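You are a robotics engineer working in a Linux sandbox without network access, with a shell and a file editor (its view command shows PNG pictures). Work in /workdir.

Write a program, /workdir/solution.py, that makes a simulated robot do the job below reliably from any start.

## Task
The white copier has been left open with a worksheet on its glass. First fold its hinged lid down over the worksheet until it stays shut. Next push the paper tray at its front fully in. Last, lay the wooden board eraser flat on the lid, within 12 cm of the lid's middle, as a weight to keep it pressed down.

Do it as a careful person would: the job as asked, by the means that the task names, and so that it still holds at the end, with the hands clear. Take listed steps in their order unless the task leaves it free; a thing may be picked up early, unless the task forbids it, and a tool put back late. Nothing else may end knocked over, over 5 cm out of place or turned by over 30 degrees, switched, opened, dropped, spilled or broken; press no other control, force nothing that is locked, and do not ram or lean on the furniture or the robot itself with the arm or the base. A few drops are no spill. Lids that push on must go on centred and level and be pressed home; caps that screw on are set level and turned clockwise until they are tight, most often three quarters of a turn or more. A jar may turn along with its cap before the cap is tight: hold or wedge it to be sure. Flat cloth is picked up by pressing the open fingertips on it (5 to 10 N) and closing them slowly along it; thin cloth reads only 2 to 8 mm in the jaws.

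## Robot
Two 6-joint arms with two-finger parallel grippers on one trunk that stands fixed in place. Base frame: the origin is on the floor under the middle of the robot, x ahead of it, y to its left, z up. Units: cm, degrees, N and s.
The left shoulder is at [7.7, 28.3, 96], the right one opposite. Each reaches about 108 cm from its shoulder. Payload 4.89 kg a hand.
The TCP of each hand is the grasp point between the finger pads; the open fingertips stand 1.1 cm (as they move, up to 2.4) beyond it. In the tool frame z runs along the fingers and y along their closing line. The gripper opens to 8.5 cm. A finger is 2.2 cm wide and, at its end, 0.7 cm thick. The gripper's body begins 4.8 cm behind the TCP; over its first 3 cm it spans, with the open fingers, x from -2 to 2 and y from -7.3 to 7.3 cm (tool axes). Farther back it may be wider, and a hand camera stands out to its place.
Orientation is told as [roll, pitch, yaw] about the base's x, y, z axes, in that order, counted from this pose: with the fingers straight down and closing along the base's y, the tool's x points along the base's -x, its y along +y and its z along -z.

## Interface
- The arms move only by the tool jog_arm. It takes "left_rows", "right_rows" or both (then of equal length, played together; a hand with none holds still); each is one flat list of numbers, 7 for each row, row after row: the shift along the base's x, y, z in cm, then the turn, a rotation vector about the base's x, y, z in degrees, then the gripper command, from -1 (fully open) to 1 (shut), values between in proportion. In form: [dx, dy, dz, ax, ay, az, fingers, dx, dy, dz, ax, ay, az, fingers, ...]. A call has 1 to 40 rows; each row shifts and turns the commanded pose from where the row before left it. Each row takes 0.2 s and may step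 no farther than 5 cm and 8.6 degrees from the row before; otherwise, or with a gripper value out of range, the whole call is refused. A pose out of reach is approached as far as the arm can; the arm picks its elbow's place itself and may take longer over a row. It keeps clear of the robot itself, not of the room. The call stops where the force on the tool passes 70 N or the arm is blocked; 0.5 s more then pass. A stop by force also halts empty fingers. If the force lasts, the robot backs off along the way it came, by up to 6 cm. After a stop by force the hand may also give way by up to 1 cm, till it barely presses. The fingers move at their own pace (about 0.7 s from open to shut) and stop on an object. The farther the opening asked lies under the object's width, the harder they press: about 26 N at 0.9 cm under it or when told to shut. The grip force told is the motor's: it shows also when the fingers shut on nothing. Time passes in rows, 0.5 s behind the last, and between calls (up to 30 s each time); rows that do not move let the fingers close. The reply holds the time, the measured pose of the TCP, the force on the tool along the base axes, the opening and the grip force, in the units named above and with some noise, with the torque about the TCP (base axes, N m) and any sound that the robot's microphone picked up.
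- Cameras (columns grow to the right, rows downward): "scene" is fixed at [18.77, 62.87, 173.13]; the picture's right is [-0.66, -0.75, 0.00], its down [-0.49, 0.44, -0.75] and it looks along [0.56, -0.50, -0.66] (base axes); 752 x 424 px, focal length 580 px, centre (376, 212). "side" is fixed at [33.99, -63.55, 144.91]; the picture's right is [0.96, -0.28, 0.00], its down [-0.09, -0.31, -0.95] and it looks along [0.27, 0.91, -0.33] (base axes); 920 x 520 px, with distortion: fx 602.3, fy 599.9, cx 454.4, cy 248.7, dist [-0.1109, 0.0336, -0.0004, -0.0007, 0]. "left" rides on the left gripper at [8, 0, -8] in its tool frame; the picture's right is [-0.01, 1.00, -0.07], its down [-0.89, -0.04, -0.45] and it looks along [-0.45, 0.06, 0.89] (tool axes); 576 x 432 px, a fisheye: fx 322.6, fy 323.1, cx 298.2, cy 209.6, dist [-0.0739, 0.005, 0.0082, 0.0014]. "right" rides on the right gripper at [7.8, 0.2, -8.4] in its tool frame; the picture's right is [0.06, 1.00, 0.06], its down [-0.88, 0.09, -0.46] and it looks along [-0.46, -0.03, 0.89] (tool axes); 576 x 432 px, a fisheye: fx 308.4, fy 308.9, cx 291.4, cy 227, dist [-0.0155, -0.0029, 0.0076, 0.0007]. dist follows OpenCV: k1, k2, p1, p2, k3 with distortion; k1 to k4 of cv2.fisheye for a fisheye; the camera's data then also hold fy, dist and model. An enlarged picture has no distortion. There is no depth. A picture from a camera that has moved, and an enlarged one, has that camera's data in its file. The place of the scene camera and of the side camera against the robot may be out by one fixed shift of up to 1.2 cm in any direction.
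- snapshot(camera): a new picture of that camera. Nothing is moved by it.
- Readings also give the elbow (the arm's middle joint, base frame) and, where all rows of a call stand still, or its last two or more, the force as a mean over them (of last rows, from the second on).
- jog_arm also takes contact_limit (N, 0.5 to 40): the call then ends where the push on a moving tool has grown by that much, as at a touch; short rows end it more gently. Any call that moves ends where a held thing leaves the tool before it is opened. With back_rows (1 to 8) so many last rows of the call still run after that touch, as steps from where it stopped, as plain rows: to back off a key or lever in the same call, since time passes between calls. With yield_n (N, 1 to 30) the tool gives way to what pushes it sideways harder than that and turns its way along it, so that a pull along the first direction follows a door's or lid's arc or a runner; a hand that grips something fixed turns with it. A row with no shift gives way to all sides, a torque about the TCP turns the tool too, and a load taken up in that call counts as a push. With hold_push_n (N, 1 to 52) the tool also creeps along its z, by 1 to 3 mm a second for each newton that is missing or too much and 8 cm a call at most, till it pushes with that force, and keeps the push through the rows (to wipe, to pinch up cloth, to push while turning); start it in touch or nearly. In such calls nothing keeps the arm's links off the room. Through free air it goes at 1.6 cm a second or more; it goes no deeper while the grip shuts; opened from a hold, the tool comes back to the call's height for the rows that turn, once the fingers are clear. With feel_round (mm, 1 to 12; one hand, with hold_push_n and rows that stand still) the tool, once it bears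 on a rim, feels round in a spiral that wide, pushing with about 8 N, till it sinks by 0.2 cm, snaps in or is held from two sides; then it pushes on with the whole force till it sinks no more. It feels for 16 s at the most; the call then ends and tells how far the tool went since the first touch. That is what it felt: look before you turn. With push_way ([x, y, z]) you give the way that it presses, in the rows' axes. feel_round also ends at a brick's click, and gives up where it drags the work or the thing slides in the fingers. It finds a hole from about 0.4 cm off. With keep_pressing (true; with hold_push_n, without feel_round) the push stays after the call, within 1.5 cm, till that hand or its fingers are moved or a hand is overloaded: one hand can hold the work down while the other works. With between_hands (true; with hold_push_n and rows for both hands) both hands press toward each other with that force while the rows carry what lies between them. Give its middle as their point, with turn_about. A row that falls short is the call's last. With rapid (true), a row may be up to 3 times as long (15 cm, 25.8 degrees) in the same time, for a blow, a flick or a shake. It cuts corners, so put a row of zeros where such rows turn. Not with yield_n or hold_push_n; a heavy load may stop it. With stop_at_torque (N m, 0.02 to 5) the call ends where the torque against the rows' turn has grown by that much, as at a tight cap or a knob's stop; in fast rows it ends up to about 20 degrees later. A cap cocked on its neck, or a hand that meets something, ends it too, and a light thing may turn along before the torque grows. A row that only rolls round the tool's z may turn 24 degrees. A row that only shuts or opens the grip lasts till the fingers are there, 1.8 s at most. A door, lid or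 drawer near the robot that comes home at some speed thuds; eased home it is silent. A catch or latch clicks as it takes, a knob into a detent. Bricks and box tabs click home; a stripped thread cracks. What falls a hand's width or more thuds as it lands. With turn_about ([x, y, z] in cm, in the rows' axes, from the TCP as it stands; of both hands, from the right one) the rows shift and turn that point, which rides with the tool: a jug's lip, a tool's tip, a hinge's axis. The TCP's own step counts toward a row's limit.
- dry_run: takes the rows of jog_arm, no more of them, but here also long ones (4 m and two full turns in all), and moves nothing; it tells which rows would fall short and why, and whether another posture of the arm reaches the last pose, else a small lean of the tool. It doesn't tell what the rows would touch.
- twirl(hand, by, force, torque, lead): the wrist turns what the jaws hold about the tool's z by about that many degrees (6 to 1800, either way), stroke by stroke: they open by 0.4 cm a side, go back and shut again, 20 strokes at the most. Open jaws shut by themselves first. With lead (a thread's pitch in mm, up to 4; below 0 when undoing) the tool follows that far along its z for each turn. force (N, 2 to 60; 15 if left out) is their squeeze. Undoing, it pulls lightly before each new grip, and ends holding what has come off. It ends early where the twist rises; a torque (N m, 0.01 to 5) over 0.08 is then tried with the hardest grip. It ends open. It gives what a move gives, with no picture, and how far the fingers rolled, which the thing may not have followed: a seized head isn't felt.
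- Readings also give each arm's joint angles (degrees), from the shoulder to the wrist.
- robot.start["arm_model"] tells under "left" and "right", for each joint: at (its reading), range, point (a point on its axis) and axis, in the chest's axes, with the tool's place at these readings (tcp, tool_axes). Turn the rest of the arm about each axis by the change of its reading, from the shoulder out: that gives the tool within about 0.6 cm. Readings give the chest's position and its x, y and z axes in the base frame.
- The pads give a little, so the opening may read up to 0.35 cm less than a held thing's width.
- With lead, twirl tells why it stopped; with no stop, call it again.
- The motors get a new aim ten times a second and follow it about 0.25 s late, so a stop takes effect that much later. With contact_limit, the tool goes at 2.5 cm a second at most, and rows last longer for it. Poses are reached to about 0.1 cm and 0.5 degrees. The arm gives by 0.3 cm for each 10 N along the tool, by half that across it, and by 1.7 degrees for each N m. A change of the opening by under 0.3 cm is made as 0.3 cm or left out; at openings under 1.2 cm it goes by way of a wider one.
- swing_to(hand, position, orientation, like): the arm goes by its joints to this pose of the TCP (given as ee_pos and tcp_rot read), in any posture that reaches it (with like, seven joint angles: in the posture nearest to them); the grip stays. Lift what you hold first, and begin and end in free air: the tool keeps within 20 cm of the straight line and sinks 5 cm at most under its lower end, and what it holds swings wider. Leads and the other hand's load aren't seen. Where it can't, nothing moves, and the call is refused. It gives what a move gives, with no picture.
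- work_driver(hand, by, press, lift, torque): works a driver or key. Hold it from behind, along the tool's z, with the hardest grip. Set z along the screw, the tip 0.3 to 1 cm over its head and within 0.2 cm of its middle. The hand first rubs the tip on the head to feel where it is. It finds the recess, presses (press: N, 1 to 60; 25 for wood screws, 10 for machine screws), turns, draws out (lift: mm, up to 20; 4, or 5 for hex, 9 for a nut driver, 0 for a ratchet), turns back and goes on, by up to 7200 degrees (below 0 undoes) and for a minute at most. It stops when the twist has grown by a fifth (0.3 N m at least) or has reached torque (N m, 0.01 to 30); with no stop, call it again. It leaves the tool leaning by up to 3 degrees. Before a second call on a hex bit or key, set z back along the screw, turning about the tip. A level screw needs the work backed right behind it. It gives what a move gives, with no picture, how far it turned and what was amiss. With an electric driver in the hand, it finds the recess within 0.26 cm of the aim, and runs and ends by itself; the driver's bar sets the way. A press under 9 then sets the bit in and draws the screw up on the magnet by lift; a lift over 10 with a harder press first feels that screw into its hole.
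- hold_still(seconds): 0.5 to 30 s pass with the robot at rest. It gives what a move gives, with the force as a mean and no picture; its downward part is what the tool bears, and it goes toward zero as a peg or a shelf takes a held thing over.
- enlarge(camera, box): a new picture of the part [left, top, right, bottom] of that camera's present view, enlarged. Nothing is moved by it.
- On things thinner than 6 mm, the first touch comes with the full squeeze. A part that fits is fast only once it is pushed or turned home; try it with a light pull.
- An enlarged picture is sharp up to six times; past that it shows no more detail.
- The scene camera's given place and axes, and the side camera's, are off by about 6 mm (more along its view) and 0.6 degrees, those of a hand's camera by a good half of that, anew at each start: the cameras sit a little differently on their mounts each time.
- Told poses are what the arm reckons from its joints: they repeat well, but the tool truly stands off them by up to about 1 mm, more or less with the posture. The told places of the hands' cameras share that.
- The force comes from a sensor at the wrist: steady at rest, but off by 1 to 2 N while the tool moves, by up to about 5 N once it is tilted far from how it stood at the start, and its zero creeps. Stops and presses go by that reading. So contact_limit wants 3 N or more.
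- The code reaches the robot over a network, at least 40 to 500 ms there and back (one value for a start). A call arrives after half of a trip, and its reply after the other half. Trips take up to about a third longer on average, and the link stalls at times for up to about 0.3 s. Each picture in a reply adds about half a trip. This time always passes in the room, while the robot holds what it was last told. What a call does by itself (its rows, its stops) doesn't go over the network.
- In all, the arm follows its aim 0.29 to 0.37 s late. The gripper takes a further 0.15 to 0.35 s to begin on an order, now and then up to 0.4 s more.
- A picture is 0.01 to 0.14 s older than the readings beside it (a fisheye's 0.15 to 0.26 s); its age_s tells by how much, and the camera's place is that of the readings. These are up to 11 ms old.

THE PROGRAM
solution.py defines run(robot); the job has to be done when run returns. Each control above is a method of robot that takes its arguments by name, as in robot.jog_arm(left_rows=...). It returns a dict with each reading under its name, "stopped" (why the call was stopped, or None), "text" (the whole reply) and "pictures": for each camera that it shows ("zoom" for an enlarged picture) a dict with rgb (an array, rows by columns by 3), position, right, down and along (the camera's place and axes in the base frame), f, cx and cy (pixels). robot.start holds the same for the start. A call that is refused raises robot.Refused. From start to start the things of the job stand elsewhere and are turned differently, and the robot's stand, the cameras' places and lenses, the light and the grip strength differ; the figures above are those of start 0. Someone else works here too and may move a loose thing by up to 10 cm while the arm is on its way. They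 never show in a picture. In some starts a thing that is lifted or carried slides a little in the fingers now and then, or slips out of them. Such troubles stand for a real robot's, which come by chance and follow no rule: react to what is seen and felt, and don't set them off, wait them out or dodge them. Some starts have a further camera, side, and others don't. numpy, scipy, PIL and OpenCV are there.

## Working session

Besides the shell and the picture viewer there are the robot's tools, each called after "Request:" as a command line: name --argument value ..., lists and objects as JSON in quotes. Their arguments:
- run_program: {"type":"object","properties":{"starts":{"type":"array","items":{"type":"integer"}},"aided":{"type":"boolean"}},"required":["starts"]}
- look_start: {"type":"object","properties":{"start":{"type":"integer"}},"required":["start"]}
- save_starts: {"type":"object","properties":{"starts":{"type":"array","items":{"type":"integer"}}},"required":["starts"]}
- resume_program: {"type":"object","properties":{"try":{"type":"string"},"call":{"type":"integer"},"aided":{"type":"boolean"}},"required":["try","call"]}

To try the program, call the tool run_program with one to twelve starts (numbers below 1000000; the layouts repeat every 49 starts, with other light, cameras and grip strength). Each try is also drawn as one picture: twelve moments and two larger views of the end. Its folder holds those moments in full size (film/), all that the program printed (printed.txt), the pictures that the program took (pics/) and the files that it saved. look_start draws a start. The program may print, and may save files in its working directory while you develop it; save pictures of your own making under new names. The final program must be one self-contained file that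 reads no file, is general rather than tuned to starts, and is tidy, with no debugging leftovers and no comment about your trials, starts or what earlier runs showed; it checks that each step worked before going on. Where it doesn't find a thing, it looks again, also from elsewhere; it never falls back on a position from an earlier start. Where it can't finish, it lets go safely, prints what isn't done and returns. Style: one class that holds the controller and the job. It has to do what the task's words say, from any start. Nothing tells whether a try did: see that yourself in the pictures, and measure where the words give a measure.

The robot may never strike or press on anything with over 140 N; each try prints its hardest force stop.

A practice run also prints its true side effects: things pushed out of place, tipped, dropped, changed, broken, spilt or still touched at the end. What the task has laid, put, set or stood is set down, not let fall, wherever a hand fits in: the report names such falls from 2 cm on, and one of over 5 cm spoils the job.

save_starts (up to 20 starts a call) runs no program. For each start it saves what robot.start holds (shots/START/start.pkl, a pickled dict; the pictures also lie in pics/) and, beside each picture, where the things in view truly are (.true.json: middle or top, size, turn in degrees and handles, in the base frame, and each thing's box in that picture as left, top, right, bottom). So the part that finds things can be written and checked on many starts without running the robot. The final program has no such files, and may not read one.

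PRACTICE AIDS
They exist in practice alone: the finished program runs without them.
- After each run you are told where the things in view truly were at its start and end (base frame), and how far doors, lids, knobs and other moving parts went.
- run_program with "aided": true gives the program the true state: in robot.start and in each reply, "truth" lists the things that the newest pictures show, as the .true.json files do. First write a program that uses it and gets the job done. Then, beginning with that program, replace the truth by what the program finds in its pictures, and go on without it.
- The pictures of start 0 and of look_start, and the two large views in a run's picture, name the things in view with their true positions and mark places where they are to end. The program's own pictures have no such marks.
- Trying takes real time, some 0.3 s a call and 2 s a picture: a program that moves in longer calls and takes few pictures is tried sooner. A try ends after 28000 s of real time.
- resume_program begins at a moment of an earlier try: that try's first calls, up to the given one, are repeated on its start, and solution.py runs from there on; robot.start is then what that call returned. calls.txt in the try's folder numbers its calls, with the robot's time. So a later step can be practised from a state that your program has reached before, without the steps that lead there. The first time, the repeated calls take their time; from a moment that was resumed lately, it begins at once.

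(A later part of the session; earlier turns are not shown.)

```bash
cd /workdir && cat parts/10_camera* parts/15_copier* parts/20_eraser*
```

```text
    @staticmethod
    def hidden(points, eyes, boxes):
        """Whether any of the boxes stands between each point and its eye."""
        way = eyes - points + 1e-9
        covered = np.zeros(way.shape[:-1], bool)
        for box in np.asarray(boxes):
            one, two = (box[::2] - points) / way, (box[1::2] - points) / way
            covered |= np.maximum(np.minimum(one, two).max(-1), 0) < np.minimum(np.maximum(one, two).min(-1), 1)
        return covered

    @staticmethod
    def outline(box, radius, eye, spacing):
        """Points on the outline of a box with rounded edges as the eye sees it, and the ways out there."""
        middle, half = np.mean(np.reshape(box, (3, 2)), 1), np.diff(box)[::2] / 2 - radius
        points, ways = [], []
        for axis, one, two in itertools.product(range(3), (-1, 1), (-1, 1)):
            run, sides = np.roll(X, axis), np.roll((0, one, two), axis)
            marks = np.linspace(-half[axis], half[axis], 2 * int(2 * half[axis] / spacing) + 3)[1::2]
            edge = middle + sides * half + np.outer(marks, run)
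            out = np.cross(edge - eye, run)
            out *= (np.sign(out @ sides) / np.linalg.norm(out, axis=1))[:, None]
            on_outline = (out * sides >= 0).all(1)
            points.append((edge + radius * out)[on_outline])
            ways.append(out[on_outline])
        return np.concatenate(points), np.concatenate(ways)

    @staticmethod
    def solve(rows, misses, spreads, prior_misses, prior_spreads):
        """The step that best explains the misses, with little heed of those that disagree with the rest."""
        step = np.zeros(len(prior_spreads))
        for tolerance in (8, 4, 2, 1, 1):
            weights = 1 / (spreads ** 2 + ((misses - rows @ step) / tolerance) ** 2) * spreads
            weighted = rows * weights[:, None] ** 2
            step = np.linalg.solve(weighted.T @ rows + np.diag(prior_spreads ** -2.0),
                                   weighted.T @ misses + prior_misses / prior_spreads ** 2)
        return step

    # ---------------------------------------------------------------- pictures

    def look(self, camera):
        return self.view(camera, self.robot.snapshot(camera=camera)["pictures"][camera])

    def look_round(self):
        return [self.look(camera) for camera in self.camera_error]

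    def view(self, camera, picture):
        """A picture, with the state of things as it was taken and a mask of what the robot leaves free."""
        view = dict(picture, camera=camera, lid_angle=self.lid_angle, colours=picture["rgb"].astype(np.float32))
        free = np.zeros(picture["rgb"].shape[:2], np.uint8)
        free[3:-3, 3:-3] = 1
        if camera in HANDS:
            rows, columns = np.indices(free.shape)
            free[np.hypot(columns - view["cx"], rows - view["cy"]) > 0.97 * view["f"]] = 0
        lens, axes = self.eye(view)
        for hand in HANDS:
            place, turn = self.pose(hand)
            centres, radii = self.bulk(hand, self.joints(hand))
            balls = self.finger_balls(self.opening[hand])
            centres = np.vstack([np.delete(centres[0], -2, 0), place + balls[:, :3] @ turn.T])
            radii = np.append(np.delete(radii, -2), balls[:, 3])
            distances = np.linalg.norm(centres - lens, axis=1)
            ahead = ((centres - lens) @ axes[2] > 0.4 * distances) & (distances > radii + 1)
            sizes = view["f"] * radii[ahead] / np.sqrt(distances[ahead] ** 2 - radii[ahead] ** 2)
            for pixel, size in zip(self.project(view, centres[ahead]), sizes):
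                cv2.circle(free, np.clip(pixel, -9999, 9999).astype(int).tolist(), int(size) + 2, 0, -1)
        return dict(view, free=free)

    def eye(self, view):
        """The camera's place and its axes (rows: right, down, along), corrected by what is known of its seat."""
        axes, error = np.array([view["right"], view["down"], view["along"]]), self.camera_error[view["camera"]]
        return ((view["position"] + error[:3] @ axes - self.origin) @ self.axes,
                Rotation.from_rotvec(-error[3:]).as_matrix() @ axes @ self.axes)

    def project(self, view, points):
        """Where points show in a picture, as column and row."""
        lens, axes = self.eye(view)
        x, y, z = np.moveaxis((points - lens) @ axes.T, -1, 0)
        if view.get("model") == "fisheye":
            radius = np.hypot(x, y) + 1e-9
            angle = np.minimum(np.arctan2(radius, z), 1.3)
            scale = angle * np.polyval([*view["dist"][::-1], 1], angle ** 2) / radius
            x, y = x * scale, y * scale
        else:
            depth = np.maximum(z, 0.75 * np.hypot(x, y) + 1e-9)
            x, y = x / depth, y / depth
            k1, k2, p1, p2, k3 = view.get("dist", np.zeros(5))
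            square = x * x + y * y
            scale = np.polyval([k3, k2, k1, 1], square) + 2 * (p1 * y + p2 * x)
            x, y = x * scale + p2 * square, y * scale + p1 * square
        return np.stack([view["f"] * x + view["cx"], view.get("fy", view["f"]) * y + view["cy"]], -1) - 0.5

    def sample(self, view, image, points):
        """The image's values where the points show, and which of them lie in the picture's free part."""
        pixels = np.moveaxis(self.project(view, points), -1, 0)[::-1]
        return map_coordinates(image, pixels, order=1), map_coordinates(view["free"], pixels, order=0) > 0

    def profiles(self, view, image, points, ways, reach):
        """Values across edges, four to a pixel; which edges are in free view; the size of a pixel there."""
        pixel = np.linalg.norm(points - self.eye(view)[0], axis=-1) / view["f"]
        marks = np.arange(-reach, reach + 0.1, 0.25)[:, None]
        values, free = self.sample(view, image, points[..., None, :] + marks * (pixel[..., None] * ways)[..., None, :])
        return values, free.all(-1), pixel

    def edges(self, view, image, points, ways, reach):
        """How far out from each point the image falls off, whether it clearly does, and a pixel's size there."""
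        values, free, pixel = self.profiles(view, image, points, ways, reach + 3)
        steepest = gaussian_filter1d(values, 3, order=1)[:, 12:-12].argmin(1)
        inside, outside = (values[np.arange(len(values)), steepest + offset] for offset in (0, 24))
        clear = free & (outside < 0.7 * inside - 12) & (steepest > 0) & (steepest < 8 * reach)
        return (steepest / 4 - reach) * pixel, clear, pixel

    # ---------------------------------------------------------------- seeing the copier

    def spot_copier(self, views):
        """Set the frame roughly, by the pattern of the open copier's top: dark glass, white deck, green key."""
        self.origin, self.axes = np.zeros(3), np.eye(3)
        yaws, patterns = np.arange(-90, 91, 4), []
        for yaw in yaws:
            spots = self.grid(range(-36, 37), range(-36, 37), [0]).reshape(73, 73, 3) @ self.turn("z", yaw) + LID_MIDDLE
            glass, deck = (self.box_distance(spots, [(*box[:4], -99, 99)]) for box in (GLASS, BODY))
            key = np.linalg.norm((spots - COPY_KEY)[..., :2], axis=-1)
            parts = [(glass > 0.5) & (deck < 0) & (key > 2), (glass < 0) & ((glass > -1) | (spots[..., 0] > -6)),
                     (deck > 0.5) & (deck < 3) & (abs(spots[..., 0] + 18) < 10), key < 2, (key > 3) & (key < 4.5)]
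            white, dark, beside, green, plain = (part / part.sum() for part in parts)
            patterns.append(np.dstack([white - 0.7 * dark - 0.3 * beside, 0.5 * (green - plain)]).astype(np.float32))
        images = []
        for view in views:
            colours = view["colours"] / np.percentile(view["colours"][::4, ::4], 90, axis=(0, 1))
            red, green, blue = np.moveaxis(colours, -1, 0)
            images.append((np.clip(2.5 * colours.min(-1) - 0.9, -0.5, 0.5),
                           np.clip(4 * (green - np.maximum(red, blue)) / (green + 0.2), 0, 1)))
        floor, found = self.grid(range(0, 170), range(-130, 131), [0]).reshape(170, -1, 3), []
        for height in np.arange(76, 108, 2):
            plane = np.zeros((*floor.shape[:2], 2), np.float32)
            for (view, pair), layer in itertools.product(zip(views, images), range(2)):
                plane[..., layer] += np.multiply(*self.sample(view, pair[layer], floor + height * Z))
            for yaw, pattern in zip(yaws, patterns):
                _, score, _, (column, row) = cv2.minMaxLoc(cv2.matchTemplate(plane, pattern, cv2.TM_CCORR))
                found.append((score, yaw, floor[row + 36, column + 36] + (height - GLASS[5]) * Z))
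        _, yaw, middle = max(found, key=lambda option: option[0])
        self.axes = self.turn("z", yaw)
        self.origin = middle - self.axes @ LID_MIDDLE

    def behind_lid(self, view, points):
        hinge = self.turn("y", view["lid_angle"])
        return self.hidden(points @ hinge, self.eye(view)[0] @ hinge, [LID])

    def copier_edges(self, view):
        """Points at which the copier's white gives way to something darker, and the ways across there."""
        lens = self.eye(view)[0]
        round_key = self.turn("z", np.arange(0, 360, 24)[:, None]) @ X
        points, ways = [COPY_KEY + KEY_RADIUS * round_key], [-round_key]
        if view["lid_angle"]:
            corners = self.grid(GLASS[:2], GLASS[2:4], GLASS[5:])[[0, 2, 3, 1]]
            for start, end in zip(corners, np.roll(corners, -1, 0)):
                points.append(np.linspace(start, end, 20)[1:-1])
                ways.append(np.tile(np.cross(Z, end - start), (18, 1)))
        points, ways = np.concatenate(points), np.concatenate(ways)
        ways = np.cross(np.cross(Z, ways), lens - points)
        ways /= np.linalg.norm(ways, axis=1, keepdims=True)
        shown = ~self.behind_lid(view, points) & (lens[2] > 4)
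        points, ways = points[shown], ways[shown]
        solids = {BODY} if view["lid_angle"] else {BODY, LID}
        for solid in solids:
            rim, out = self.outline(solid, CORNER_RADIUS, lens, 2.5 if view["lid_angle"] else 1.2)
            bare = ~self.hidden(2 * rim - lens, lens, [*solids - {solid}, OUTPUT_SHELF])
            bare &= (rim[:, 0] < -3) & (rim[:, 2] > SHELF_Z + 1) & (np.linalg.norm(rim - lens, axis=1) > 8)
            if view["lid_angle"]:
                bare &= ~self.behind_lid(view, rim)
            points, ways = np.vstack([points, rim[bare]]), np.vstack([ways, out[bare]])
        return points, ways

    def fit_copier(self, views=(), reaches=(6, 3)):
        """Adjust the frame and the cameras' seats to the copier's edges in all views kept so far.

        Returns the share of the expected edge points that are found where the fit has them.
        """
        self.views += views
        cameras = list(self.camera_error)
        spreads = np.concatenate([[3, 3, 3 if self.felt_height is None else 0.05, 0.1],
                                  *(SEAT_ERROR * (0.55 if camera in HANDS else 1.5) for camera in cameras)])
        for reach in reaches:
            rows, misses, pixels, expected = [], [], [], 20
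            for view in self.views:
                (points, ways), (lens, axes) = self.copier_edges(view), self.eye(view)
                miss, clear, pixel = self.edges(view, view["colours"].min(-1), points, ways, reach)
                row = np.zeros((len(points), len(spreads)))
                row[:, :4] = np.column_stack([ways, np.cross(points, ways)[:, 2]])
                first = 4 + 6 * cameras.index(view["camera"])
                row[:, first:first + 6] = -np.hstack([ways @ axes.T, np.cross(points - lens, ways) @ axes.T])
                expected += self.sample(view, view["free"], points)[1].sum()
                rows.append(row[clear])
                misses.append(miss[clear])
                pixels.append(pixel[clear])
            rows, misses, pixels = map(np.concatenate, (rows, misses, pixels))
            lower = 0 if self.felt_height is None else self.origin[2] - self.felt_height
            step = self.solve(rows, misses, np.hypot(pixels, 0.12),
                              -np.concatenate([[0, 0, lower, 0], *self.camera_error.values()]), spreads)
            self.origin = self.origin + self.axes @ step[:3]
            self.axes = self.axes @ self.turn("z", np.degrees(step[3]))
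            for camera, change in zip(cameras, step[4:].reshape(-1, 6)):
                self.camera_error[camera] += change
        return (abs(misses - rows @ step) < 1.5 * pixels + 0.1).sum() / expected

    def balanced(self, view):
        """The picture's colours as shares of the copier's white, as this camera last saw it from above."""
        spots = self.grid(range(-26, 0, 3), range(-20, 21, 3), [-1])
        columns, rows = self.project(view, spots)[self.sample(view, view["free"], spots)[1]].T.astype(int)
        if len(rows) > 20 and self.eye(view)[0][2] > 12:
            colours = view["colours"][rows, columns]
            pale = colours.min(1)
            self.white[view["camera"]] = np.maximum(colours[pale >= np.percentile(pale, 75)].mean(0), 30)
        return view["colours"] / self.white[view["camera"]]

    def see_lid(self, views):
        """The angle at which the lid's outline shows best, with nothing dark inside it."""
        angles = np.arange(0, 84, 1.5)
        scores, face = np.zeros(len(angles)), self.grid(range(-27, -4, 2), range(-20, 13, 3), [-1])
        for view in views:
            pale = self.balanced(view).min(-1)
            for index, hinge in enumerate(self.turn("y", angles[:, None])):
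                rim, out = self.outline(LID, CORNER_RADIUS, self.eye(view)[0] @ hinge, 1.0)
                values, free, _ = self.profiles(view, pale, rim @ hinge.T, out @ hinge.T, 4.5)
                slopes = gaussian_filter1d(gaussian_filter1d(np.log(values + 0.1), 3, order=1), 1.5, axis=0)
                scores[index] += (np.tanh(abs(slopes[free & (rim[:, 0] < -10), 12:-12]).max(1) / 0.012) - 0.4).sum()
                values, free = self.sample(view, pale, face @ hinge.T)
                scores[index] -= (free & (values < 0.3)).sum()
        return angles[scores.argmax()]

    def see_tray(self, views):
        """How far out the tray stands: as far as it is white along the way of its handle. None if that is hidden."""
        slides = np.arange(0, 25, 0.2)
        points = TRAY_HANDLE - self.grid(slides, range(-3, 4), [0]).reshape(len(slides), -1, 3)
        votes = np.zeros(len(slides))
        for view in views:
            colours, lens = self.balanced(view), self.eye(view)[0]
            values, free = self.sample(view, 2 * colours.min(-1) - colours.max(-1), points)
            free &= ~self.hidden(points, lens, np.array([BODY, OUTPUT_SHELF]) + (-0.5, 0.5) * 3)
            free &= ~self.behind_lid(view, points) & ((lens - points) @ (Z + 0.6 * X) > 0)
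            votes += (np.clip(6 * (values - 0.45), -1, 1) * free).sum(1)
        front = np.cumsum(votes).argmax()
        return slides[front] if votes[front:front + 8].sum() < -15 else None
    # ---------------------------------------------------------------- seeing the eraser

    def warmth(self, view):
        """An image in which wood is bright, and both the black shelf and the white copier are dark."""
        if "warmth" not in view:
            red, _, blue = np.moveaxis(cv2.GaussianBlur(self.balanced(view), (0, 0), 0.6), -1, 0)
            view["warmth"] = WK * (red - blue) / (red + WO)
        return view["warmth"]

    def spot_eraser(self, views):
        """The likeliest poses of the eraser on the shelf and on the lid."""
        floor = self.grid(np.arange(-38, 12, 0.4), np.arange(-44, 54, 0.4), [0]).reshape(125, -1, 3)
        patch = self.grid(range(-19, 20), range(-19, 20), [0]).reshape(39, 39, 3) * 0.4
        guesses = []
        for support in (SHELF, LID):
            top, plane, found = floor + (support[5] + ERASER[2]) * Z, 0, []
            for view in views:
                lens = self.eye(view)[0]
                values, free = self.sample(view, self.warmth(view), top)
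                behind = top + (top - lens) * (ERASER[2] + 0.1) / (lens[2] - top[..., 2:])
                free &= ~self.hidden(top, lens, [BODY, LID]) & (self.box_distance(behind, [support]) < 0)
                plane = plane + np.float32(np.clip(values / 60, 0, 1) - 0.5) * free
            for heading in self.turn("z", np.arange(0, 180, 5)[:, None]):
                beyond = self.box_distance(patch @ heading, [WOOD])
                pattern = np.float32(beyond < 0) - np.float32(0.6) * ((beyond > 0) & (beyond < 1.5))
                _, score, _, (column, row) = cv2.minMaxLoc(cv2.matchTemplate(plane, pattern, cv2.TM_CCORR))
                found.append((score, top[row + 19, column + 19] - ERASER[2] / 2 * Z, heading))
            guesses.append(max(found, key=lambda option: option[0])[1:])
        return guesses

    def fit_eraser(self, views, eraser, spreads=LYING, reaches=(1.2, 0.8, 0.4, 0.2)):
        """Adjust a pose of the eraser to the outline of its wood.

        Returns the pose, how many points of the outline are shown, the share of them that agrees, and
        the backing: how many hold the pose in the direction in which it is least certain.
        """
        (middle, axes), moved = eraser, np.zeros(7)
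        for reach in reaches:
            rows, misses, pixels, expected = [], [], [], 0
            for view in views:
                lens = self.eye(view)[0]
                rim, out = self.outline(WOOD, EDGE_RADIUS, (lens - middle) @ axes, 0.5)
                points, ways = middle + (rim + moved[6] * out) @ axes.T, out @ axes.T
                span = int(reach * view["f"] / np.linalg.norm(lens - middle)) + 2
                miss, clear, pixel = self.edges(view, self.warmth(view), points, ways, span)
                values, shown, _ = self.profiles(view, self.warmth(view), points, ways, span + 3)
                shown &= ~self.hidden(points + 0.3 * ways, lens, [BODY, LID])
                expected += (shown & (clear | (values[:, -1] < 40))).sum()
                rows.append(np.column_stack([out, np.cross(rim, out), np.ones(len(rim))])[clear & shown])
                misses.append(miss[clear & shown])
                pixels.append(pixel[clear & shown])
            rows, misses, pixels = map(np.concatenate, (rows, misses, pixels))
            step = self.solve(rows, misses, np.hypot(pixels, 0.12), -moved, np.append(spreads, SWELL))
            middle, axes, moved = middle + axes @ step[:3], axes @ Rotation.from_rotvec(step[3:6]).as_matrix(), moved + step
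        agreeing = rows[abs(misses - rows @ step) < pixels + 0.15, :2]
        return SimpleNamespace(pose=(middle, axes), shown=expected, share=len(agreeing) / (expected + 2),
                               backing=np.linalg.eigvalsh(agreeing.T @ agreeing)[0])

    def see_eraser(self, views, trusted=False):
        """Note where the views show the eraser. A trusted pose is kept unless they speak against it."""
        fits = [self.fit_eraser(views, guess) for guess in [self.eraser, *self.spot_eraser(views)] if guess]
        sure = [fit for fit in fits if fit.share > 0.58 and fit.backing > 2.5]
        if sure:
            self.note_eraser(max(sure, key=lambda fit: fit.share ** 2 * fit.shown).pose)
        elif not trusted or (fits[0].shown > 10 and fits[0].share < 0.4):
            self.note_eraser(None)

    def note_eraser(self, eraser):
        """Remember where the eraser lies, so that the arms go round it."""
        self.eraser, self.loose = eraser, []
        if eraser is not None:
            half = abs(eraser[1]) @ ERASER / 2
            self.loose = [np.column_stack([eraser[0] - half, eraser[0] + half]).ravel()]

    def see_held(self, hand):
        """Check how the eraser sits in the fingers: it may have slid or swung between them."""
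        views, (place, turn), (middle, axes) = [self.look(hand)], self.pose(hand), self.held[hand]
        if self.fit_eraser(views, (place + turn @ middle, turn @ axes), GRIPPED / 15).share > 0.65:
            return
        pads = (self.finger_reach(self.opening[hand]) - 1.5) * Z
        fits = [self.fit_eraser(views, (place + turn @ (pads + swing @ (middle - pads)), turn @ swing @ axes), GRIPPED)
                for swing in self.turn("y", np.arange(-60, 61, 15)[:, None])]
        best = max(fits, key=lambda fit: fit.share ** 2 * fit.shown - self.apart(fit.pose, fits[4].pose))
        if best.share > 0.6:
            self.held[hand] = (best.pose[0] - place) @ turn, turn.T @ best.pose[1]
```

```bash
cd /workdir && cat parts/30_arm* parts/40_motion*
```

```text
    # ---------------------------------------------------------------- the arms' model

    def pose(self, hand):
        """The TCP's measured place and axes."""
        place = (np.array(self.reading[hand + "_ee_pos"]) - self.origin) @ self.axes
        return place, self.axes.T @ self.turn("xyz", self.reading[hand + "_tcp_rot"]) @ FINGERS_DOWN

    def joints(self, hand):
        return np.delete(np.array(self.reading[hand + "_joint angles"], float), 2)

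    def force(self, hand):
        return np.array(self.reading[hand + "_ft_force"]) @ self.axes

    def forward(self, hand, joints):
        """For rows of joint angles: the TCP's places and axes, and balls that fill the arm."""
        side = 1 if hand == "right" else -1
        pan, lift, bend, nod, swing, roll = np.radians(np.atleast_2d(joints)).T[..., None]
        out = (np.cos(pan) * X + side * np.sin(pan) * Y) @ self.axes
        inward = side * np.cross(Z, out)
        base = (self.base[hand] - self.origin) @ self.axes
        upper = UPPER_ARM * (np.sin(lift) * out + np.cos(lift) * Z)
        fore = FOREARM * (np.sin(lift + bend) * out + np.cos(lift + bend) * Z)
        ahead = np.cos(nod - lift - bend) * out + np.sin(nod - lift - bend) * Z
        z = np.cos(swing) * inward + side * np.sin(swing) * np.cross(inward, ahead)
        x = -np.cos(roll) * ahead - side * np.sin(roll) * np.cross(z, ahead)
        elbow, wrist = base + upper, base + upper + fore
        centre = wrist + WRIST_ASIDE * inward + WRIST_AHEAD * ahead
        balls = [(base + 13.8 * inward + t * upper, 7.0) for t in (0, 0.25, 0.5, 0.75, 1)]
        balls += [(elbow + 1.5 * inward + 0.06 * fore, 7.7)]
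        balls += [(elbow + 0.7 * inward + t * fore, 5.0) for t in np.linspace(0.2, 0.9, 8)]
        balls += [(wrist - 1.7 * inward - 0.17 * fore, 5.0), (wrist - 0.3 * inward + 0.02 * fore, 5.2)]
        balls += [(wrist + t * inward, 5.2) for t in (5, 10, 14.5)]
        balls += [(centre - t * ahead, 5.2) for t in (5, -1)]
        balls += [(centre + t * z, radius) for t, radius in ((-1.5, 5.2), (3, 5.2), (8, 4.6), (11.5, 4.0))]
        return (centre + TOOL_LENGTH * z, np.stack([x, np.cross(z, x), z], -1),
                np.stack([b[0] for b in balls], 1), np.array([b[1] for b in balls]))

    def inverse(self, hand, places, turns):
        """Joint angles (elbow up) for poses of the TCP, and which of them the arm can take."""
        side = 1 if hand == "right" else -1
        places = np.atleast_2d(places)
        turns = self.axes @ np.broadcast_to(turns, (len(places), 3, 3))
        x, z = turns[..., 0], turns[..., 2]
        centre = places @ self.axes.T + self.origin - self.base[hand] - TOOL_LENGTH * z
        aside = WRIST_ASIDE / np.hypot(centre[:, 0], centre[:, 1])
        pan = side * np.arctan2(centre[:, 1], centre[:, 0]) - np.arcsin(np.minimum(aside, 1))
        out = np.outer(np.cos(pan), X) + np.outer(side * np.sin(pan), Y)
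        inward = side * np.cross(Z, out)
        ahead = side * np.cross(z, inward)
        ahead /= np.linalg.norm(ahead, axis=1, keepdims=True) + 1e-9
        wrist = centre - WRIST_AHEAD * ahead
        far, high = (wrist * out).sum(1), wrist[:, 2]
        cosine = (far ** 2 + high ** 2 - UPPER_ARM ** 2 - FOREARM ** 2) / (2 * UPPER_ARM * FOREARM)
        bend = np.arccos(np.clip(cosine, -1, 1))
        lift = np.arctan2(far, high) - np.arctan2(FOREARM * np.sin(bend), UPPER_ARM + FOREARM * np.cos(bend))
        nod = lift + bend + np.arctan2(ahead[:, 2], (ahead * out).sum(1))
        swing = np.arccos(np.clip((z * inward).sum(1), -1, 1))
        roll = side * np.arctan2((np.cross(x, ahead) * z).sum(1), -(x * ahead).sum(1))
        joints = np.degrees(np.stack([pan, lift, bend, nod, swing, roll], 1))
        return joints, (aside < 0.6) & np.all((joints > JOINTS_LOW) & (joints < JOINTS_HIGH), 1)

    @staticmethod
    def finger_reach(opening):
        """How far the fingertips stand beyond the TCP."""
        return np.sqrt(5.75 ** 2 - (opening / 2 - 0.57) ** 2) - 3.3

    def linkage(self, opening):
        """Points (y, z in the tool frame) along the outer link of a finger."""
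        swung = np.arccos((opening / 2 - 0.57) / 5.75) - 1.002
        knuckle = 3.06 + 3.18 * np.cos(swung), -8.35 + 3.18 * np.sin(swung)
        return np.linspace((opening / 2 + 2.55, self.finger_reach(opening) - 5.1), knuckle, 5)

    def finger_balls(self, opening):
        """Balls (x, y, z, radius in the tool frame) that amply cover the fingers in a picture."""
        half, tip, link = opening / 2, self.finger_reach(opening), self.linkage(opening)
        root = half + 0.75, tip - 4.45
        spine = np.vstack([np.linspace((half + 0.35, tip - 0.3), root, 7), np.linspace(root, (1.3, -7.5), 7), link,
                           np.linspace((0, -7), link[-1], 5), np.linspace(root, link[2], 4)])
        return np.array([(x, side * y, z, 0.8) for y, z in spine for x in (-0.8, 0.1, 0.95) for side in (-1, 1)])

    def hand_balls(self, hand, opening):
        """Balls (x, y, z, radius in the tool frame) that outline the gripper and what it holds."""
        half, tip = opening / 2, self.finger_reach(opening)
        quarter = [(HALF_FINGER, half + 0.75, tip, 0), (0.6, half + 1.0, tip - 1.3, 0.45),
                   (0.7, half + 1.1, tip - 3.3, 0.5), (1.1, half + 0.75, tip - 4.45, 0.6),
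                   (0, 1.2, -6.6, 2.0), (0.8, 2.0, -8.8, 2.3)]
        quarter += [(0.85, y, z, 0.62) for y, z in self.linkage(opening)]
        balls = [(a * x, b * y, z, r) for x, y, z, r in quarter for a in (-1, 1) for b in (-1, 1)]
        lens, along = self.mount[hand]
        balls += [(*(lens - 1.9 * along), 2.1), (5.8, 0, -11.2, 1.3)]
        balls += [(-4.15, y, z, 1.3) for y in (-1.4, 1.4) for z in (-9.0, -11.6)]
        if hand in self.held:
            middle, axes = self.held[hand]
            outline = self.grid((-1, -0.5, 0, 0.5, 1), (-1, 1), (-1, 1)) * ERASER / 2
            balls += [(*point, 0) for point in middle + outline @ axes.T]
        return np.array(balls)

    def bulk(self, hand, joints):
        """A coarse set of balls for a whole arm with its hand."""
        place, turn, centres, radii = self.forward(hand, joints)
        ends = [place + turn @ point for point in ((0, 0, -4), self.mount[hand][0])]
        return np.concatenate([centres, np.stack(ends, 1)], 1), np.append(radii, (7.5, 3.5))

    def gaps(self, hand, joints, opening=None, other=None):
        """The free space round each ball of the arm; other is the other arm's bulk, if it counts."""
        place, turn, centres, radii = self.forward(hand, joints)
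        balls = self.hand_balls(hand, self.opening[hand] if opening is None else opening)
        centres = np.concatenate([centres, place[:, None] + balls[:, :3] @ turn.transpose(0, 2, 1)], 1)
        tray = (TRAY_HANDLE[0] - self.tray_out, -28, -13, 13, SHELF_Z, -9.8)
        gaps = np.minimum(self.box_distance(centres, [*ROOM, tray, *([] if other is None else self.loose)]),
                          self.box_distance(centres @ self.axes.T + self.origin, TRUNK))
        if self.lid_angle:
            lid = (-LID_LENGTH - 1.5, 0, *LID_SIDES, -LID_THICKNESS - 0.5, 0.5)
            gaps = np.minimum(gaps, self.box_distance(centres @ self.turn("y", self.lid_angle), [lid]))
        gaps -= np.append(radii, balls[:, 3])
        if other is None:
            return gaps
        (own, own_radii), (theirs, their_radii) = self.bulk(hand, joints), other
        flat = theirs.reshape(-1, 3)
        squares = (own ** 2).sum(-1)[..., None] + (flat ** 2).sum(-1) - 2 * own @ flat.T
        apart = (np.sqrt(np.maximum(squares, 0)) - np.tile(their_radii, len(theirs))).min(-1)
        return np.concatenate([gaps, apart - own_radii - 3.0], 1)

    def room_at(self, hand, places, turns, opening=None):
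        """The least free space round the arm at each pose; far below zero where it can't reach."""
        joints, possible = self.inverse(hand, places, turns)
        room = np.full(len(joints), -99.0)
        if possible.any():
            room[possible] = self.gaps(hand, joints[possible], opening).min(1)
        return room

    # ---------------------------------------------------------------- planning and moving

    @staticmethod
    def other(hand):
        return "left" if hand == "right" else "right"

    @staticmethod
    def resample(path, spacing):
        """The path through joint space in even steps; the spacing may differ from leg to leg."""
        legs = np.linalg.norm(np.diff(path, axis=0) * CM_PER_DEGREE, axis=1)
        along = np.append(0, np.cumsum(legs / spacing + 1e-9))
        marks = np.linspace(0, along[-1], int(np.ceil(along[-1])) + 2)
        return np.stack([np.interp(marks, along, angles) for angles in np.transpose(path)], 1)

    def relax(self, hand, path, other, berth):
        """Bend a path, with its ends fixed, till it keeps the berth from all things where it can."""
        first = path * CM_PER_DEGREE
        tangent = first[2:] - first[:-2]
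        tangent /= np.linalg.norm(tangent, axis=1, keepdims=True) + 1e-9
        probes = np.vstack([np.zeros(6), 0.02 * np.eye(6)])

        def across(vectors):
            return vectors - tangent * (vectors * tangent).sum(1, keepdims=True)

        def crowding(joints):
            gaps = self.gaps(hand, joints, other=other)
            least = gaps.min(1)
            least -= 0.15 * np.log(np.exp((least[:, None] - gaps) / 0.15).sum(1))
            beyond = np.maximum(JOINTS_LOW - joints, 0) + np.maximum(joints - JOINTS_HIGH, 0)
            return (4 * np.maximum(2 - least, 0) ** 2 + 0.08 * np.maximum(berth - least, 0) ** 2
                    + (beyond ** 2).sum(1))

        def cost(values):
            shift = across(values.reshape(-1, 6))
            tried = (first[1:-1] + shift)[:, None] + probes
            crowd = crowding(tried.reshape(-1, 6) / CM_PER_DEGREE).reshape(-1, 7)
            steps = np.diff(np.pad(shift, ((1, 1), (0, 0))), axis=0)
            slope = (crowd[:, 1:] - crowd[:, :1]) / 0.02 - np.diff(steps, axis=0) + 0.01 * shift
            return crowd[:, 0].sum() + 0.5 * (steps ** 2).sum() + 0.005 * (shift ** 2).sum(), across(slope).ravel()

        found = minimize(cost, np.zeros(tangent.size), jac=True, method="L-BFGS-B", options={"maxfun": 50})
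        return (first + np.pad(across(found.x.reshape(-1, 6)), ((1, 1), (0, 0)))) / CM_PER_DEGREE

    def gate(self, hand, joints):
        """For a hand down beside the copier, the postures that lead it up and out over the lid."""
        place, turn = (value[0] for value in self.forward(hand, joints)[:2])
        if place[1] > LID_SIDES[0] or place[0] < -36 or place[2] > 12:
            return []
        way, possible = self.inverse(hand, [(*place[:2], max(place[2], 4)), (place[0] - 3, -18, 10)], turn)
        return list(way[possible])

    def plan(self, hand, goal, vias=None, berth=8.0):
        """A clear path of joint angles from where the arm is to the goal."""
        start = self.joints(hand)
        other = self.bulk(self.other(hand), self.joints(self.other(hand)))
        enough = min(self.gaps(hand, [start, goal], other=other).min(), 1.8) - 0.3
        out, back = self.gate(hand, start), self.gate(hand, goal)[::-1]
        detours = ([start, *out][-1] + [*back, goal][0]) / 2 + self.random.normal((0, -25, 10, -15, 0, 0), 12, (7, 6))
        routes = [[], *[out + back] * bool(out or back),
                  *([*out, detour, *back] for detour in np.clip(detours, JOINTS_LOW, JOINTS_HIGH))]
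        tried = []
        for route in routes[bool(out) != bool(back):] if vias is None else [vias]:
            path = self.relax(hand, self.resample([start, *route, goal], 3.0), other, berth)
            tried.append((self.gaps(hand, self.resample(path, 0.7), other=other).min(), path))
            if tried[-1][0] >= enough:
                break
        room, path = max(tried, key=lambda option: option[0])
        if room < min(enough, 0.25):
            raise RuntimeError(f"the {hand} arm has no clear way")
        return path

    def rows(self, hand, places, turns):
        """The rows that take the hand from where it is through the poses."""
        place, turn = self.pose(hand)
        turns = np.concatenate([[turn], np.broadcast_to(turns, (len(places), 3, 3))])
        shifts = np.diff(np.vstack([place, places]), axis=0)
        spins = Rotation.from_matrix(turns[1:] @ turns[:-1].transpose(0, 2, 1)).as_rotvec(degrees=True)
        grip = np.full(len(places), 1 - 2 * self.asked[hand] / WIDE_OPEN)
        return {hand + "_rows": np.column_stack([shifts @ self.axes.T, spins @ self.axes.T, grip]).ravel().tolist()}

    def jog(self, hand, places, turns, check=False, **options):
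        """Go through the poses, a row for each. Returns why the arm was stopped, or None."""
        turns = np.broadcast_to(turns, (len(places), 3, 3))
        for part in np.array_split(np.arange(len(places)), -(-len(places) // 40)):
            rows = self.rows(hand, places[part], turns[part])
            if check and "fall short" in self.robot.dry_run(**rows)["text"]:
                return "the pose is out of reach"
            self.reading = self.robot.jog_arm(**rows, **options)
            self.opening[hand] = float(np.clip(self.reading[hand + "_opening"], 0, WIDE_OPEN))
            if self.reading["stopped"]:
                return self.reading["stopped"]
        return None

    def follow(self, hand, path, limit=None):
        """Follow a path of joint angles; the less room there is, the slower, and feeling for a touch."""
        fine = self.resample(path, 0.5)
        places, turns = self.forward(hand, fine)[:2]
        legs = np.linalg.norm(np.diff(fine, axis=0) * CM_PER_DEGREE, axis=1) + 1e-6
        spins = np.degrees(Rotation.from_matrix(turns[1:] @ turns[:-1].transpose(0, 2, 1)).magnitude())
        travel = np.max([np.linalg.norm(np.diff(places, axis=0), axis=1), spins / 2.1, legs / 1.6], 0)
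        pace = np.clip(0.45 * self.gaps(hand, fine).min(1)[1:], 0.5, 3.2)
        joints = self.resample(fine, pace * legs / travel)[1:]
        tight = (np.convolve(self.gaps(hand, joints).min(1) < 2.5, np.ones(3))[1:-1] > 0) | bool(limit)
        for part in np.split(np.arange(len(joints)), np.flatnonzero(np.diff(tight)) + 1):
            options = {"contact_limit": limit or 15} if tight[part[0]] else {}
            stopped = self.jog(hand, *self.forward(hand, joints[part])[:2], check=True, **options)
            if stopped:
                return stopped
        return None

    def go(self, hand, goal):
        """Take the arm to a posture through free air."""
        stopped = self.follow(hand, self.plan(hand, goal))
        if stopped or np.linalg.norm(self.pose(hand)[0] - self.forward(hand, goal)[0][0]) > 1.5:
            raise RuntimeError(f"the {hand} arm did not arrive ({stopped})")

    def between(self, start, end, count):
        """So many poses on the straight way from one pose to another, without the first."""
        share = np.arange(1, count + 1)[:, None] / count
        spin = Rotation.from_matrix(end[1] @ start[1].T).as_rotvec()
        return start[0] + share * (end[0] - start[0]), Rotation.from_rotvec(share * spin).as_matrix() @ start[1]

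    def line(self, hand, place, turn=None, step=0.8, **options):
        """Move straight to a pose, by step cm a row. Returns why the arm was stopped, or None."""
        start = self.pose(hand)
        turn = start[1] if turn is None else turn
        spin = np.degrees(Rotation.from_matrix(turn @ start[1].T).magnitude())
        count = int(max(np.linalg.norm(place - start[0]), spin / 2.5) / step) + 1
        return self.jog(hand, *self.between(start, (place, turn), count), **options)

    def shift(self, hand, by, **options):
        return self.line(hand, self.pose(hand)[0] + by, **options)

    def set_jaws(self, hand, opening, rows=1):
        """Ask for an opening, reached evenly over so many rows, and wait for the fingers."""
        if abs(opening - self.asked[hand]) < 0.05:
            return
        ramp = np.append(np.linspace(self.opening[hand], opening, rows + 1)[1:], [opening] * 3)
        self.asked[hand] = opening
        flat = np.column_stack([np.zeros((len(ramp), 6)), 1 - 2 * ramp / WIDE_OPEN]).ravel().tolist()
        self.reading = self.robot.jog_arm(**{hand + "_rows": flat})
        self.opening[hand] = float(np.clip(self.reading[hand + "_opening"], 0, WIDE_OPEN))

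    def make_way(self, hand, postures):
        """Park the other arm where it is well clear of these postures of the working one."""
        idle = self.other(hand)
        needed, now = self.bulk(hand, postures), self.joints(idle)
        room_only = self.gaps(idle, now).shape[1]
        if self.gaps(idle, now, other=needed)[:, room_only:].min() > 7:
            return
        spots = np.array([(pan, lift, bend, lift + bend, 90, np.clip(now[5], -60, 60)) for pan, lift, bend
                          in self.grid(np.arange(-90, 51, 10), (-28, -15), (70, 90, 110))])
        both = self.bulk(hand, np.vstack([postures, self.joints(hand)]))
        merit = np.minimum(self.gaps(idle, spots, other=both).min(1), 14)
        merit -= 0.02 * np.linalg.norm((spots - now) * CM_PER_DEGREE, axis=1)
        self.go(idle, spots[merit.argmax()])

    def fingertip(self, turns, toward, opening=0.0):
        """From the TCP to the part of the fingertips that leads in a direction."""
        lead = np.clip(12 * (toward @ turns), -1, 1) * (HALF_FINGER, 0 if opening else 0.7, 0)
        return np.einsum("...ij,...j->...i", turns, lead + self.finger_reach(opening) * Z)

    def best_stroke(self, tips, turns, drawbacks, toward, least):
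        """Of strokes (rows of fingertip places and tool axes) the roomiest: its hand and postures."""
        turns = np.broadcast_to(turns, (*tips.shape, 3)).reshape(-1, 3, 3)
        places = tips.reshape(-1, 3) - self.fingertip(turns, toward)
        options = []
        for hand in HANDS:
            joints, possible = self.inverse(hand, places, turns)
            possible = possible.reshape(len(tips), -1).all(1)
            for path, drawback in zip(joints.reshape(len(tips), -1, 6)[possible], drawbacks[possible]):
                gaps = self.gaps(hand, path, 0.0)
                slack = np.minimum(path - JOINTS_LOW, JOINTS_HIGH - path).min()
                merit = 3 * min(gaps.min(), 1.1) + 0.3 * min(gaps[:, :ARM_BALLS].min(), 7) + 0.06 * min(slack, 12)
                if gaps.min() > least:
                    options.append((merit - drawback + 0.3 * (hand == "right"), hand, path))
        if not options:
            raise RuntimeError("neither arm reaches there")
        return max(options, key=lambda option: option[0])[1:]

    def begin_stroke(self, hand, path):
        self.make_way(hand, path)
        self.set_jaws(hand, 0.0)
        self.go(hand, path[0])

    def press_home(self, hand, way, home):
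        """Press along a way till it gives no more; returns how far short of home the tip stands."""
        def short():
            place, turn = self.pose(hand)
            return home - (place + self.fingertip(turn, way)) @ way

        self.shift(hand, (short() + 2.2) * way, step=0.15, contact_limit=12)
        for limit in (20, 30, 40):
            before = short()
            self.shift(hand, (max(before, 0) + 0.2 + limit / 25) * way, step=0.15, contact_limit=limit)
            if short() < -0.8 or (short() < 0.6 and before - short() < 0.15):
                break
        return short()
```

```bash
cd /workdir && cat parts/45_view* parts/50_copier*; cat dev_tail.py edit.py brief.sh
```

```text
    # ---------------------------------------------------------------- going to look

    def viewpoints(self, hand, target, distance):
        """Postures from which the hand's camera sees the target past the fingers, and their merits."""
        lens, along = self.mount[hand]
        angles = self.grid(range(-150, 181, 30), range(-40, 41, 10), range(-40, 41, 10))
        turns = self.turn("zyx", angles) @ FINGERS_DOWN
        sights = turns @ self.turn("y", 8) @ along
        joints, possible = self.inverse(hand, target - distance * sights - turns @ lens, turns)
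        possible &= ~self.hidden(target, target - distance * sights, [COPIER_BOX])
        joints, sights = joints[possible], sights[possible]
        if not len(joints):
            return joints, np.zeros(0)
        travel = np.linalg.norm((joints - self.joints(hand)) * CM_PER_DEGREE, axis=1)
        room = self.gaps(hand, joints).min(1)
        return joints[room > 2], (np.minimum(room, 5) - travel / 60 - 8 * sights[:, 2])[room > 2]

    def survey(self, hand, target):
        """Look down on a place; the first time twice, with the hand turned about, to learn how its camera sits."""
        joints, merits = self.viewpoints(hand, target, 33)
        if not len(joints):
            return []
        chosen = [merits.argmax()]
        if hand not in self.surveyed:
            sides = self.forward(hand, joints)[1][:, :, 0]
            chosen.append((merits - 3 * sides @ sides[chosen[0]]).argmax())
        self.make_way(hand, joints[chosen])
        views = []
        for posture in joints[chosen]:
            self.go(hand, posture)
            views.append(self.look(hand))
        self.surveyed.add(hand)
        self.fit_copier(views)
        return views

    def find_copier(self):
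        """Look ahead with both hands, and then to the sides, till the open copier is found."""
        views = [self.view(camera, picture) for camera, picture in self.robot.start["pictures"].items()]
        for pitch, yaw in ((-20, 0), (-25, 30), (-25, -30), (-35, 0)):
            self.origin, self.axes = np.zeros(3), np.eye(3)
            for hand in HANDS:
                (place,), (turn,) = self.forward(hand, self.home[hand])[:2]
                tilted = self.turn("yz", (pitch, yaw)) @ turn
                place = place + (tilted - turn) @ Z * TOOL_LENGTH / 2
                if self.inverse(hand, place, tilted)[1][0]:
                    self.line(hand, place, tilted, step=2.0)
            views += self.look_round()
            self.views, self.camera_error = [], {camera: np.zeros(6) for camera in self.camera_error}
            self.spot_copier(views)
            if self.fit_copier(views, (12, 12, 8, 4, 3)) > 0.62:
                self.lid_angle = self.see_lid(views)
                for view in views:
                    view["lid_angle"] = self.lid_angle
                self.tray_out = self.see_tray(views)
                if self.tray_out is not None:
                    return
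        raise RuntimeError("the copier is not to be seen")

    def find_eraser(self):
        """Look for the eraser beside the copier, on it and on its far side, with either hand."""
        for target in (STRIP_SIGHT, STRIP_SIGHT - 4 * X - 2 * Y, LID_MIDDLE + Z, LID_MIDDLE + 36 * Y):
            for hand in sorted(HANDS, key=lambda h: (h not in self.surveyed, h != self.working)):
                views = self.survey(hand, target)
                if views:
                    self.see_eraser(views)
                if self.eraser:
                    return
        raise RuntimeError("the eraser is not to be seen")

    # ---------------------------------------------------------------- the lid and the tray

    def lid_stroke(self):
        """The hand and the postures that lead the lid's free edge down along its arc."""
        angles = np.radians(np.linspace(min(self.lid_angle + 12, 86), 4, 16))
        arc = (LID_LENGTH - 2.3) * np.stack([-np.cos(angles), 0 * angles, np.sin(angles)], 1)
        slope, yaw, aside = self.grid(range(25, 76, 10), range(-45, 46, 15), (-8, 0, 8)).T
        tips = arc + (LID_MIDDLE[1] + aside)[:, None, None] * Y
        turns = self.turn("yz", np.column_stack([slope - 90, yaw]))[:, None] @ FINGERS_DOWN
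        angle, self.lid_angle = self.lid_angle, 0.0
        try:
            return self.best_stroke(tips, turns, abs(slope - 55) / 30 + abs(yaw) / 25 + abs(aside) / 15, -Z, 0.6)
        finally:
            self.lid_angle = angle

    def shut_lid(self):
        """Fold the lid down with the closed fingertips and press it home."""
        hand, path = self.lid_stroke()
        self.begin_stroke(hand, path)
        stopped = self.jog(hand, *self.forward(hand, self.resample(path, 1.5)[1:])[:2])
        short = np.inf if stopped else self.press_home(hand, -Z, -LID_MIDDLE[2])
        self.shift(hand, 3 * Z if stopped else 7 * Z - X)
        views = self.look_round()
        self.lid_angle = self.see_lid(views)
        if abs(short) > 1.4 or self.lid_angle > 5:
            raise RuntimeError("the lid did not stay shut")
        self.lid_angle, self.felt_height = 0.0, self.origin[2] + short
        self.fit_copier([dict(view, lid_angle=0.0) for view in views])

    def tray_stroke(self):
        """The hand and the postures that push the tray in; the fingers may begin steeper than they end."""
        ahead = np.append(np.linspace(self.tray_out + 3.5, 0.8, 6), 0)
        styles = self.grid(range(-150, 181, 30), (20, 35, 65, 95), (20, 35, 50, 65), range(-60, 61, 15), (-3, 0, 3))
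        spin, first, last, yaw, aside = styles.T[..., None]
        slopes = last + (first - last) * ahead / ahead[0]
        tips = TRAY_HANDLE + np.stack(np.broadcast_arrays(-ahead, aside, -np.maximum(slopes - 55, 0) / 33), -1)
        angles = np.stack(np.broadcast_arrays(spin, slopes - 90, yaw), -1)
        turns = (self.turn("zyz", angles.reshape(-1, 3)) @ FINGERS_DOWN).reshape(*tips.shape, 3)
        drawbacks = np.maximum(first, last) / 50 + abs(yaw) / 50 + abs(np.sin(np.radians(spin))) / 2 + abs(aside) / 10
        out, self.tray_out = self.tray_out, -3.0
        try:
            return self.best_stroke(tips, turns, drawbacks[:, 0], X, 0.3)
        finally:
            self.tray_out = out

    def push_tray(self):
        """Push the tray in by its handle till it stands against its stop."""
        hand, path = self.tray_stroke()
        self.begin_stroke(hand, path)
        self.follow(hand, path[:-1], limit=35)
        short = self.press_home(hand, X, TRAY_HANDLE[0])
        self.shift(hand, -2 * X)
        self.jog(hand, *self.forward(hand, self.resample([self.joints(hand), path[3], path[2]], 1.5)[1:])[:2])
        views = self.look_round()
        if short < -0.9:  # the copier itself may have given way, which outdates the earlier views
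            self.views = []
        self.fit_copier(views, (10, 6, 3))
        seen = self.see_tray(views)
        if seen is None:
            self.follow(hand, path[2::-1], limit=15)
            seen = self.see_tray(self.survey(hand, TRAY_HANDLE - 3 * X))
        self.tray_out = max(seen or 0.0, short)
        if short > 0.6 or self.tray_out > 1.4:
            raise RuntimeError("the tray did not go fully in")
        self.tray_out = 0.0



import pickle,time,traceback
np.set_printoptions(precision=2,suppress=True,linewidth=200)
class Spy:
    def __init__(s,r): s.r=r;s.start=r.start;s.Refused=r.Refused;s.job=None;s.truth={}
    def note(s,r):
        t=r.get('truth')
        if t: s.truth.update({x['name']:x for x in (t['things'] if isinstance(t,dict) else t)})
    def __getattr__(s,n):
        def f(**k):
            try: out=getattr(s.r,n)(**k)
            except s.Refused as e: print('  REFUSED',n,e);raise
            j=s.job;s.note(out)
            if n=='jog_arm':
                h=[a for a in k if a.endswith('rows')][0][:-5];old=j.reading;j.reading=out
                extra=[l[:70] for l in out['text'].split('\n') if not l.startswith(('left','right','chest','t:'))]
                print('  %.1f'%out['t'],h[0],len(k[h+'_rows'])//7,j.pose(h)[0],'F',j.force(h).round(1),'op',out[h+'_opening'],'gap %.2f'%j.gaps(h,j.joints(h)).min(),k.get('contact_limit',''),*extra);j.reading=old
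            if n=='dry_run' and 'short' in out['text']: print('  DRY',out['text'][:300])
            return out
        return f
class Dev(CopierJob):
    def state(s):
        return dict(origin=s.origin,axes=s.axes,camera_error={k:v.copy() for k,v in s.camera_error.items()},lid_angle=s.lid_angle,tray_out=s.tray_out,eraser=s.eraser,held=dict(s.held),opening=dict(s.opening),asked=dict(s.asked),felt_height=s.felt_height,white=dict(s.white),reading=dict(s.reading,pictures=0))
    def view(s,c,p):
        s.log.append((c,p,s.state(),dict(s.robot.truth)));print('   view',len(s.log)-1,c);return super().view(c,p)
    def show(s,e): return 'None' if e is None else '%s %.0f tilt %.0f'%(e[0],(np.degrees(np.arctan2(e[1][1,0],e[1][0,0]))+90)%180-90,np.degrees(np.arccos(min(1,abs(e[1][2,2])))))
    def true_eraser(s):
        e=s.robot.truth.get('board eraser')
        return '' if e is None else ' TRUE '+s.show(((np.array(e['centre'])-s.origin)@s.axes,s.axes.T@s.turn('z',e['yaw'])))+' %s'%e['tilt']
    def fit_copier(s,*a,**k):
        t=time.process_time();r=super().fit_copier(*a,**k);T=s.robot.truth
        print('COPIER share %.2f'%r,s.origin,'%.2f'%np.degrees(np.arctan2(s.axes[1,0],s.axes[0,0])),('err',(s.origin-T['copier lid']['pivot'])@s.axes) if 'copier lid' in T else '','%.1fs'%(time.process_time()-t));return r
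    def see_lid(s,v): r=super().see_lid(v);print('LID',r,s.robot.truth.get('copier lid',{}).get('now'));return r
    def see_tray(s,v): r=super().see_tray(v);print('TRAY',r and round(r,1),s.robot.truth.get('copier paper tray',{}).get('now'));return r
    def begin_stroke(s,h,path): print('STROKE',h,Rotation.from_matrix(s.forward(h,path[[0,-1]])[1]@FINGERS_DOWN).as_euler('zyz',degrees=True).round().tolist());super().begin_stroke(h,path)
    def press_home(s,*a): r=super().press_home(*a);print('SHORT %.2f'%r);return r
    def fit_eraser(s,*a,**k):
        r=super().fit_eraser(*a,**k);print('    fit',s.show(r.pose),'shown',r.shown,'share %.2f backing %.1f'%(r.share,r.backing));return r
    def see_eraser(s,*a,**k): super().see_eraser(*a,**k);print('ERASER',s.show(s.eraser),s.true_eraser())
    def see_held(s,h):
        b=s.held[h];super().see_held(h);p,R=s.pose(h);print('HELD',b[0],s.held[h][0],s.show((p+R@s.held[h][0],R@s.held[h][1])),s.true_eraser())
    def survey(s,h,t): print('SURVEY',h,t);return super().survey(h,t)
    def best_grasp(s,e): t=time.process_time();g=super().best_grasp(e);s.quiet or print('GRASP merit %.2f room %.2f'%g[:2],*g[2:],'%.1fs'%(time.process_time()-t));return g
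    def drag(s,*a): print('DRAG',*a);super().drag(*a)
    def better_places(s,*a): s.quiet=1;r=super().better_places(*a);s.quiet=0;return r
    quiet=0
    def pick(s,*a): print('PICK');return super().pick(*a)
    def lay(s,*a): print('LAY');return super().lay(*a)
    def withdraw(s,*a): print('WITHDRAW');return super().withdraw(*a)
    def plan(s,h,*a,**k):
        t=time.process_time();p=super().plan(h,*a,**k);print('  plan',len(p),'%.1fs'%(time.process_time()-t),'room %.2f'%s.gaps(h,s.resample(p,.7)).min());return p
    def attempt(s,step,tries):
        def f():
            try: return step()
            except Exception as e: print('TROUBLE',repr(e));raise
        return super().attempt(f,tries)
def run(robot):
    spy=Spy(robot);spy.note(robot.start);j=Dev(spy);spy.job=j;j.log=[]
    try: j.work()
    except Exception: print('CRASH',traceback.format_exc()[-1200:])
    print('END t',j.reading['t']);print(' '*3000)
    pickle.dump((robot.start,j.log),open('log.pkl','wb'))
def sub(f,a,b):
    f='/workdir/parts/'+[x for x in __import__('os').listdir('/workdir/parts') if x.startswith(f)][0]
    s=open(f).read();assert s.count(a)==1,(f,a,s.count(a));open(f,'w').write(s.replace(a,b))
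def method(f,name,new):
    f='/workdir/parts/'+[x for x in __import__('os').listdir('/workdir/parts') if x.startswith(f)][0]
    import re
    s=open(f).read();a=s.index('    def %s('%name);m=re.search(r'\n\n(    (def |@|# ---)|\ndef )',s[a:]);b=a+m.start()+1 if m else len(s)
    open(f,'w').write(s[:a]+new.strip('\n')+'\n'+s[b:])
#!/bin/sh
for d in /workdir/runs/$1_*; do echo "== $(basename $d)"; grep -E "^(LID|TRAY|SHORT|ERASER|GRASP|DRAG|HELD|TROUBLE|CRASH|Not|  REFUSED|  DRY|END)" $d/printed.txt | sed 's/  */ /g;s/ tilt 0//g' | cut -c1-150 | tr '\n' '|'; echo; done
```

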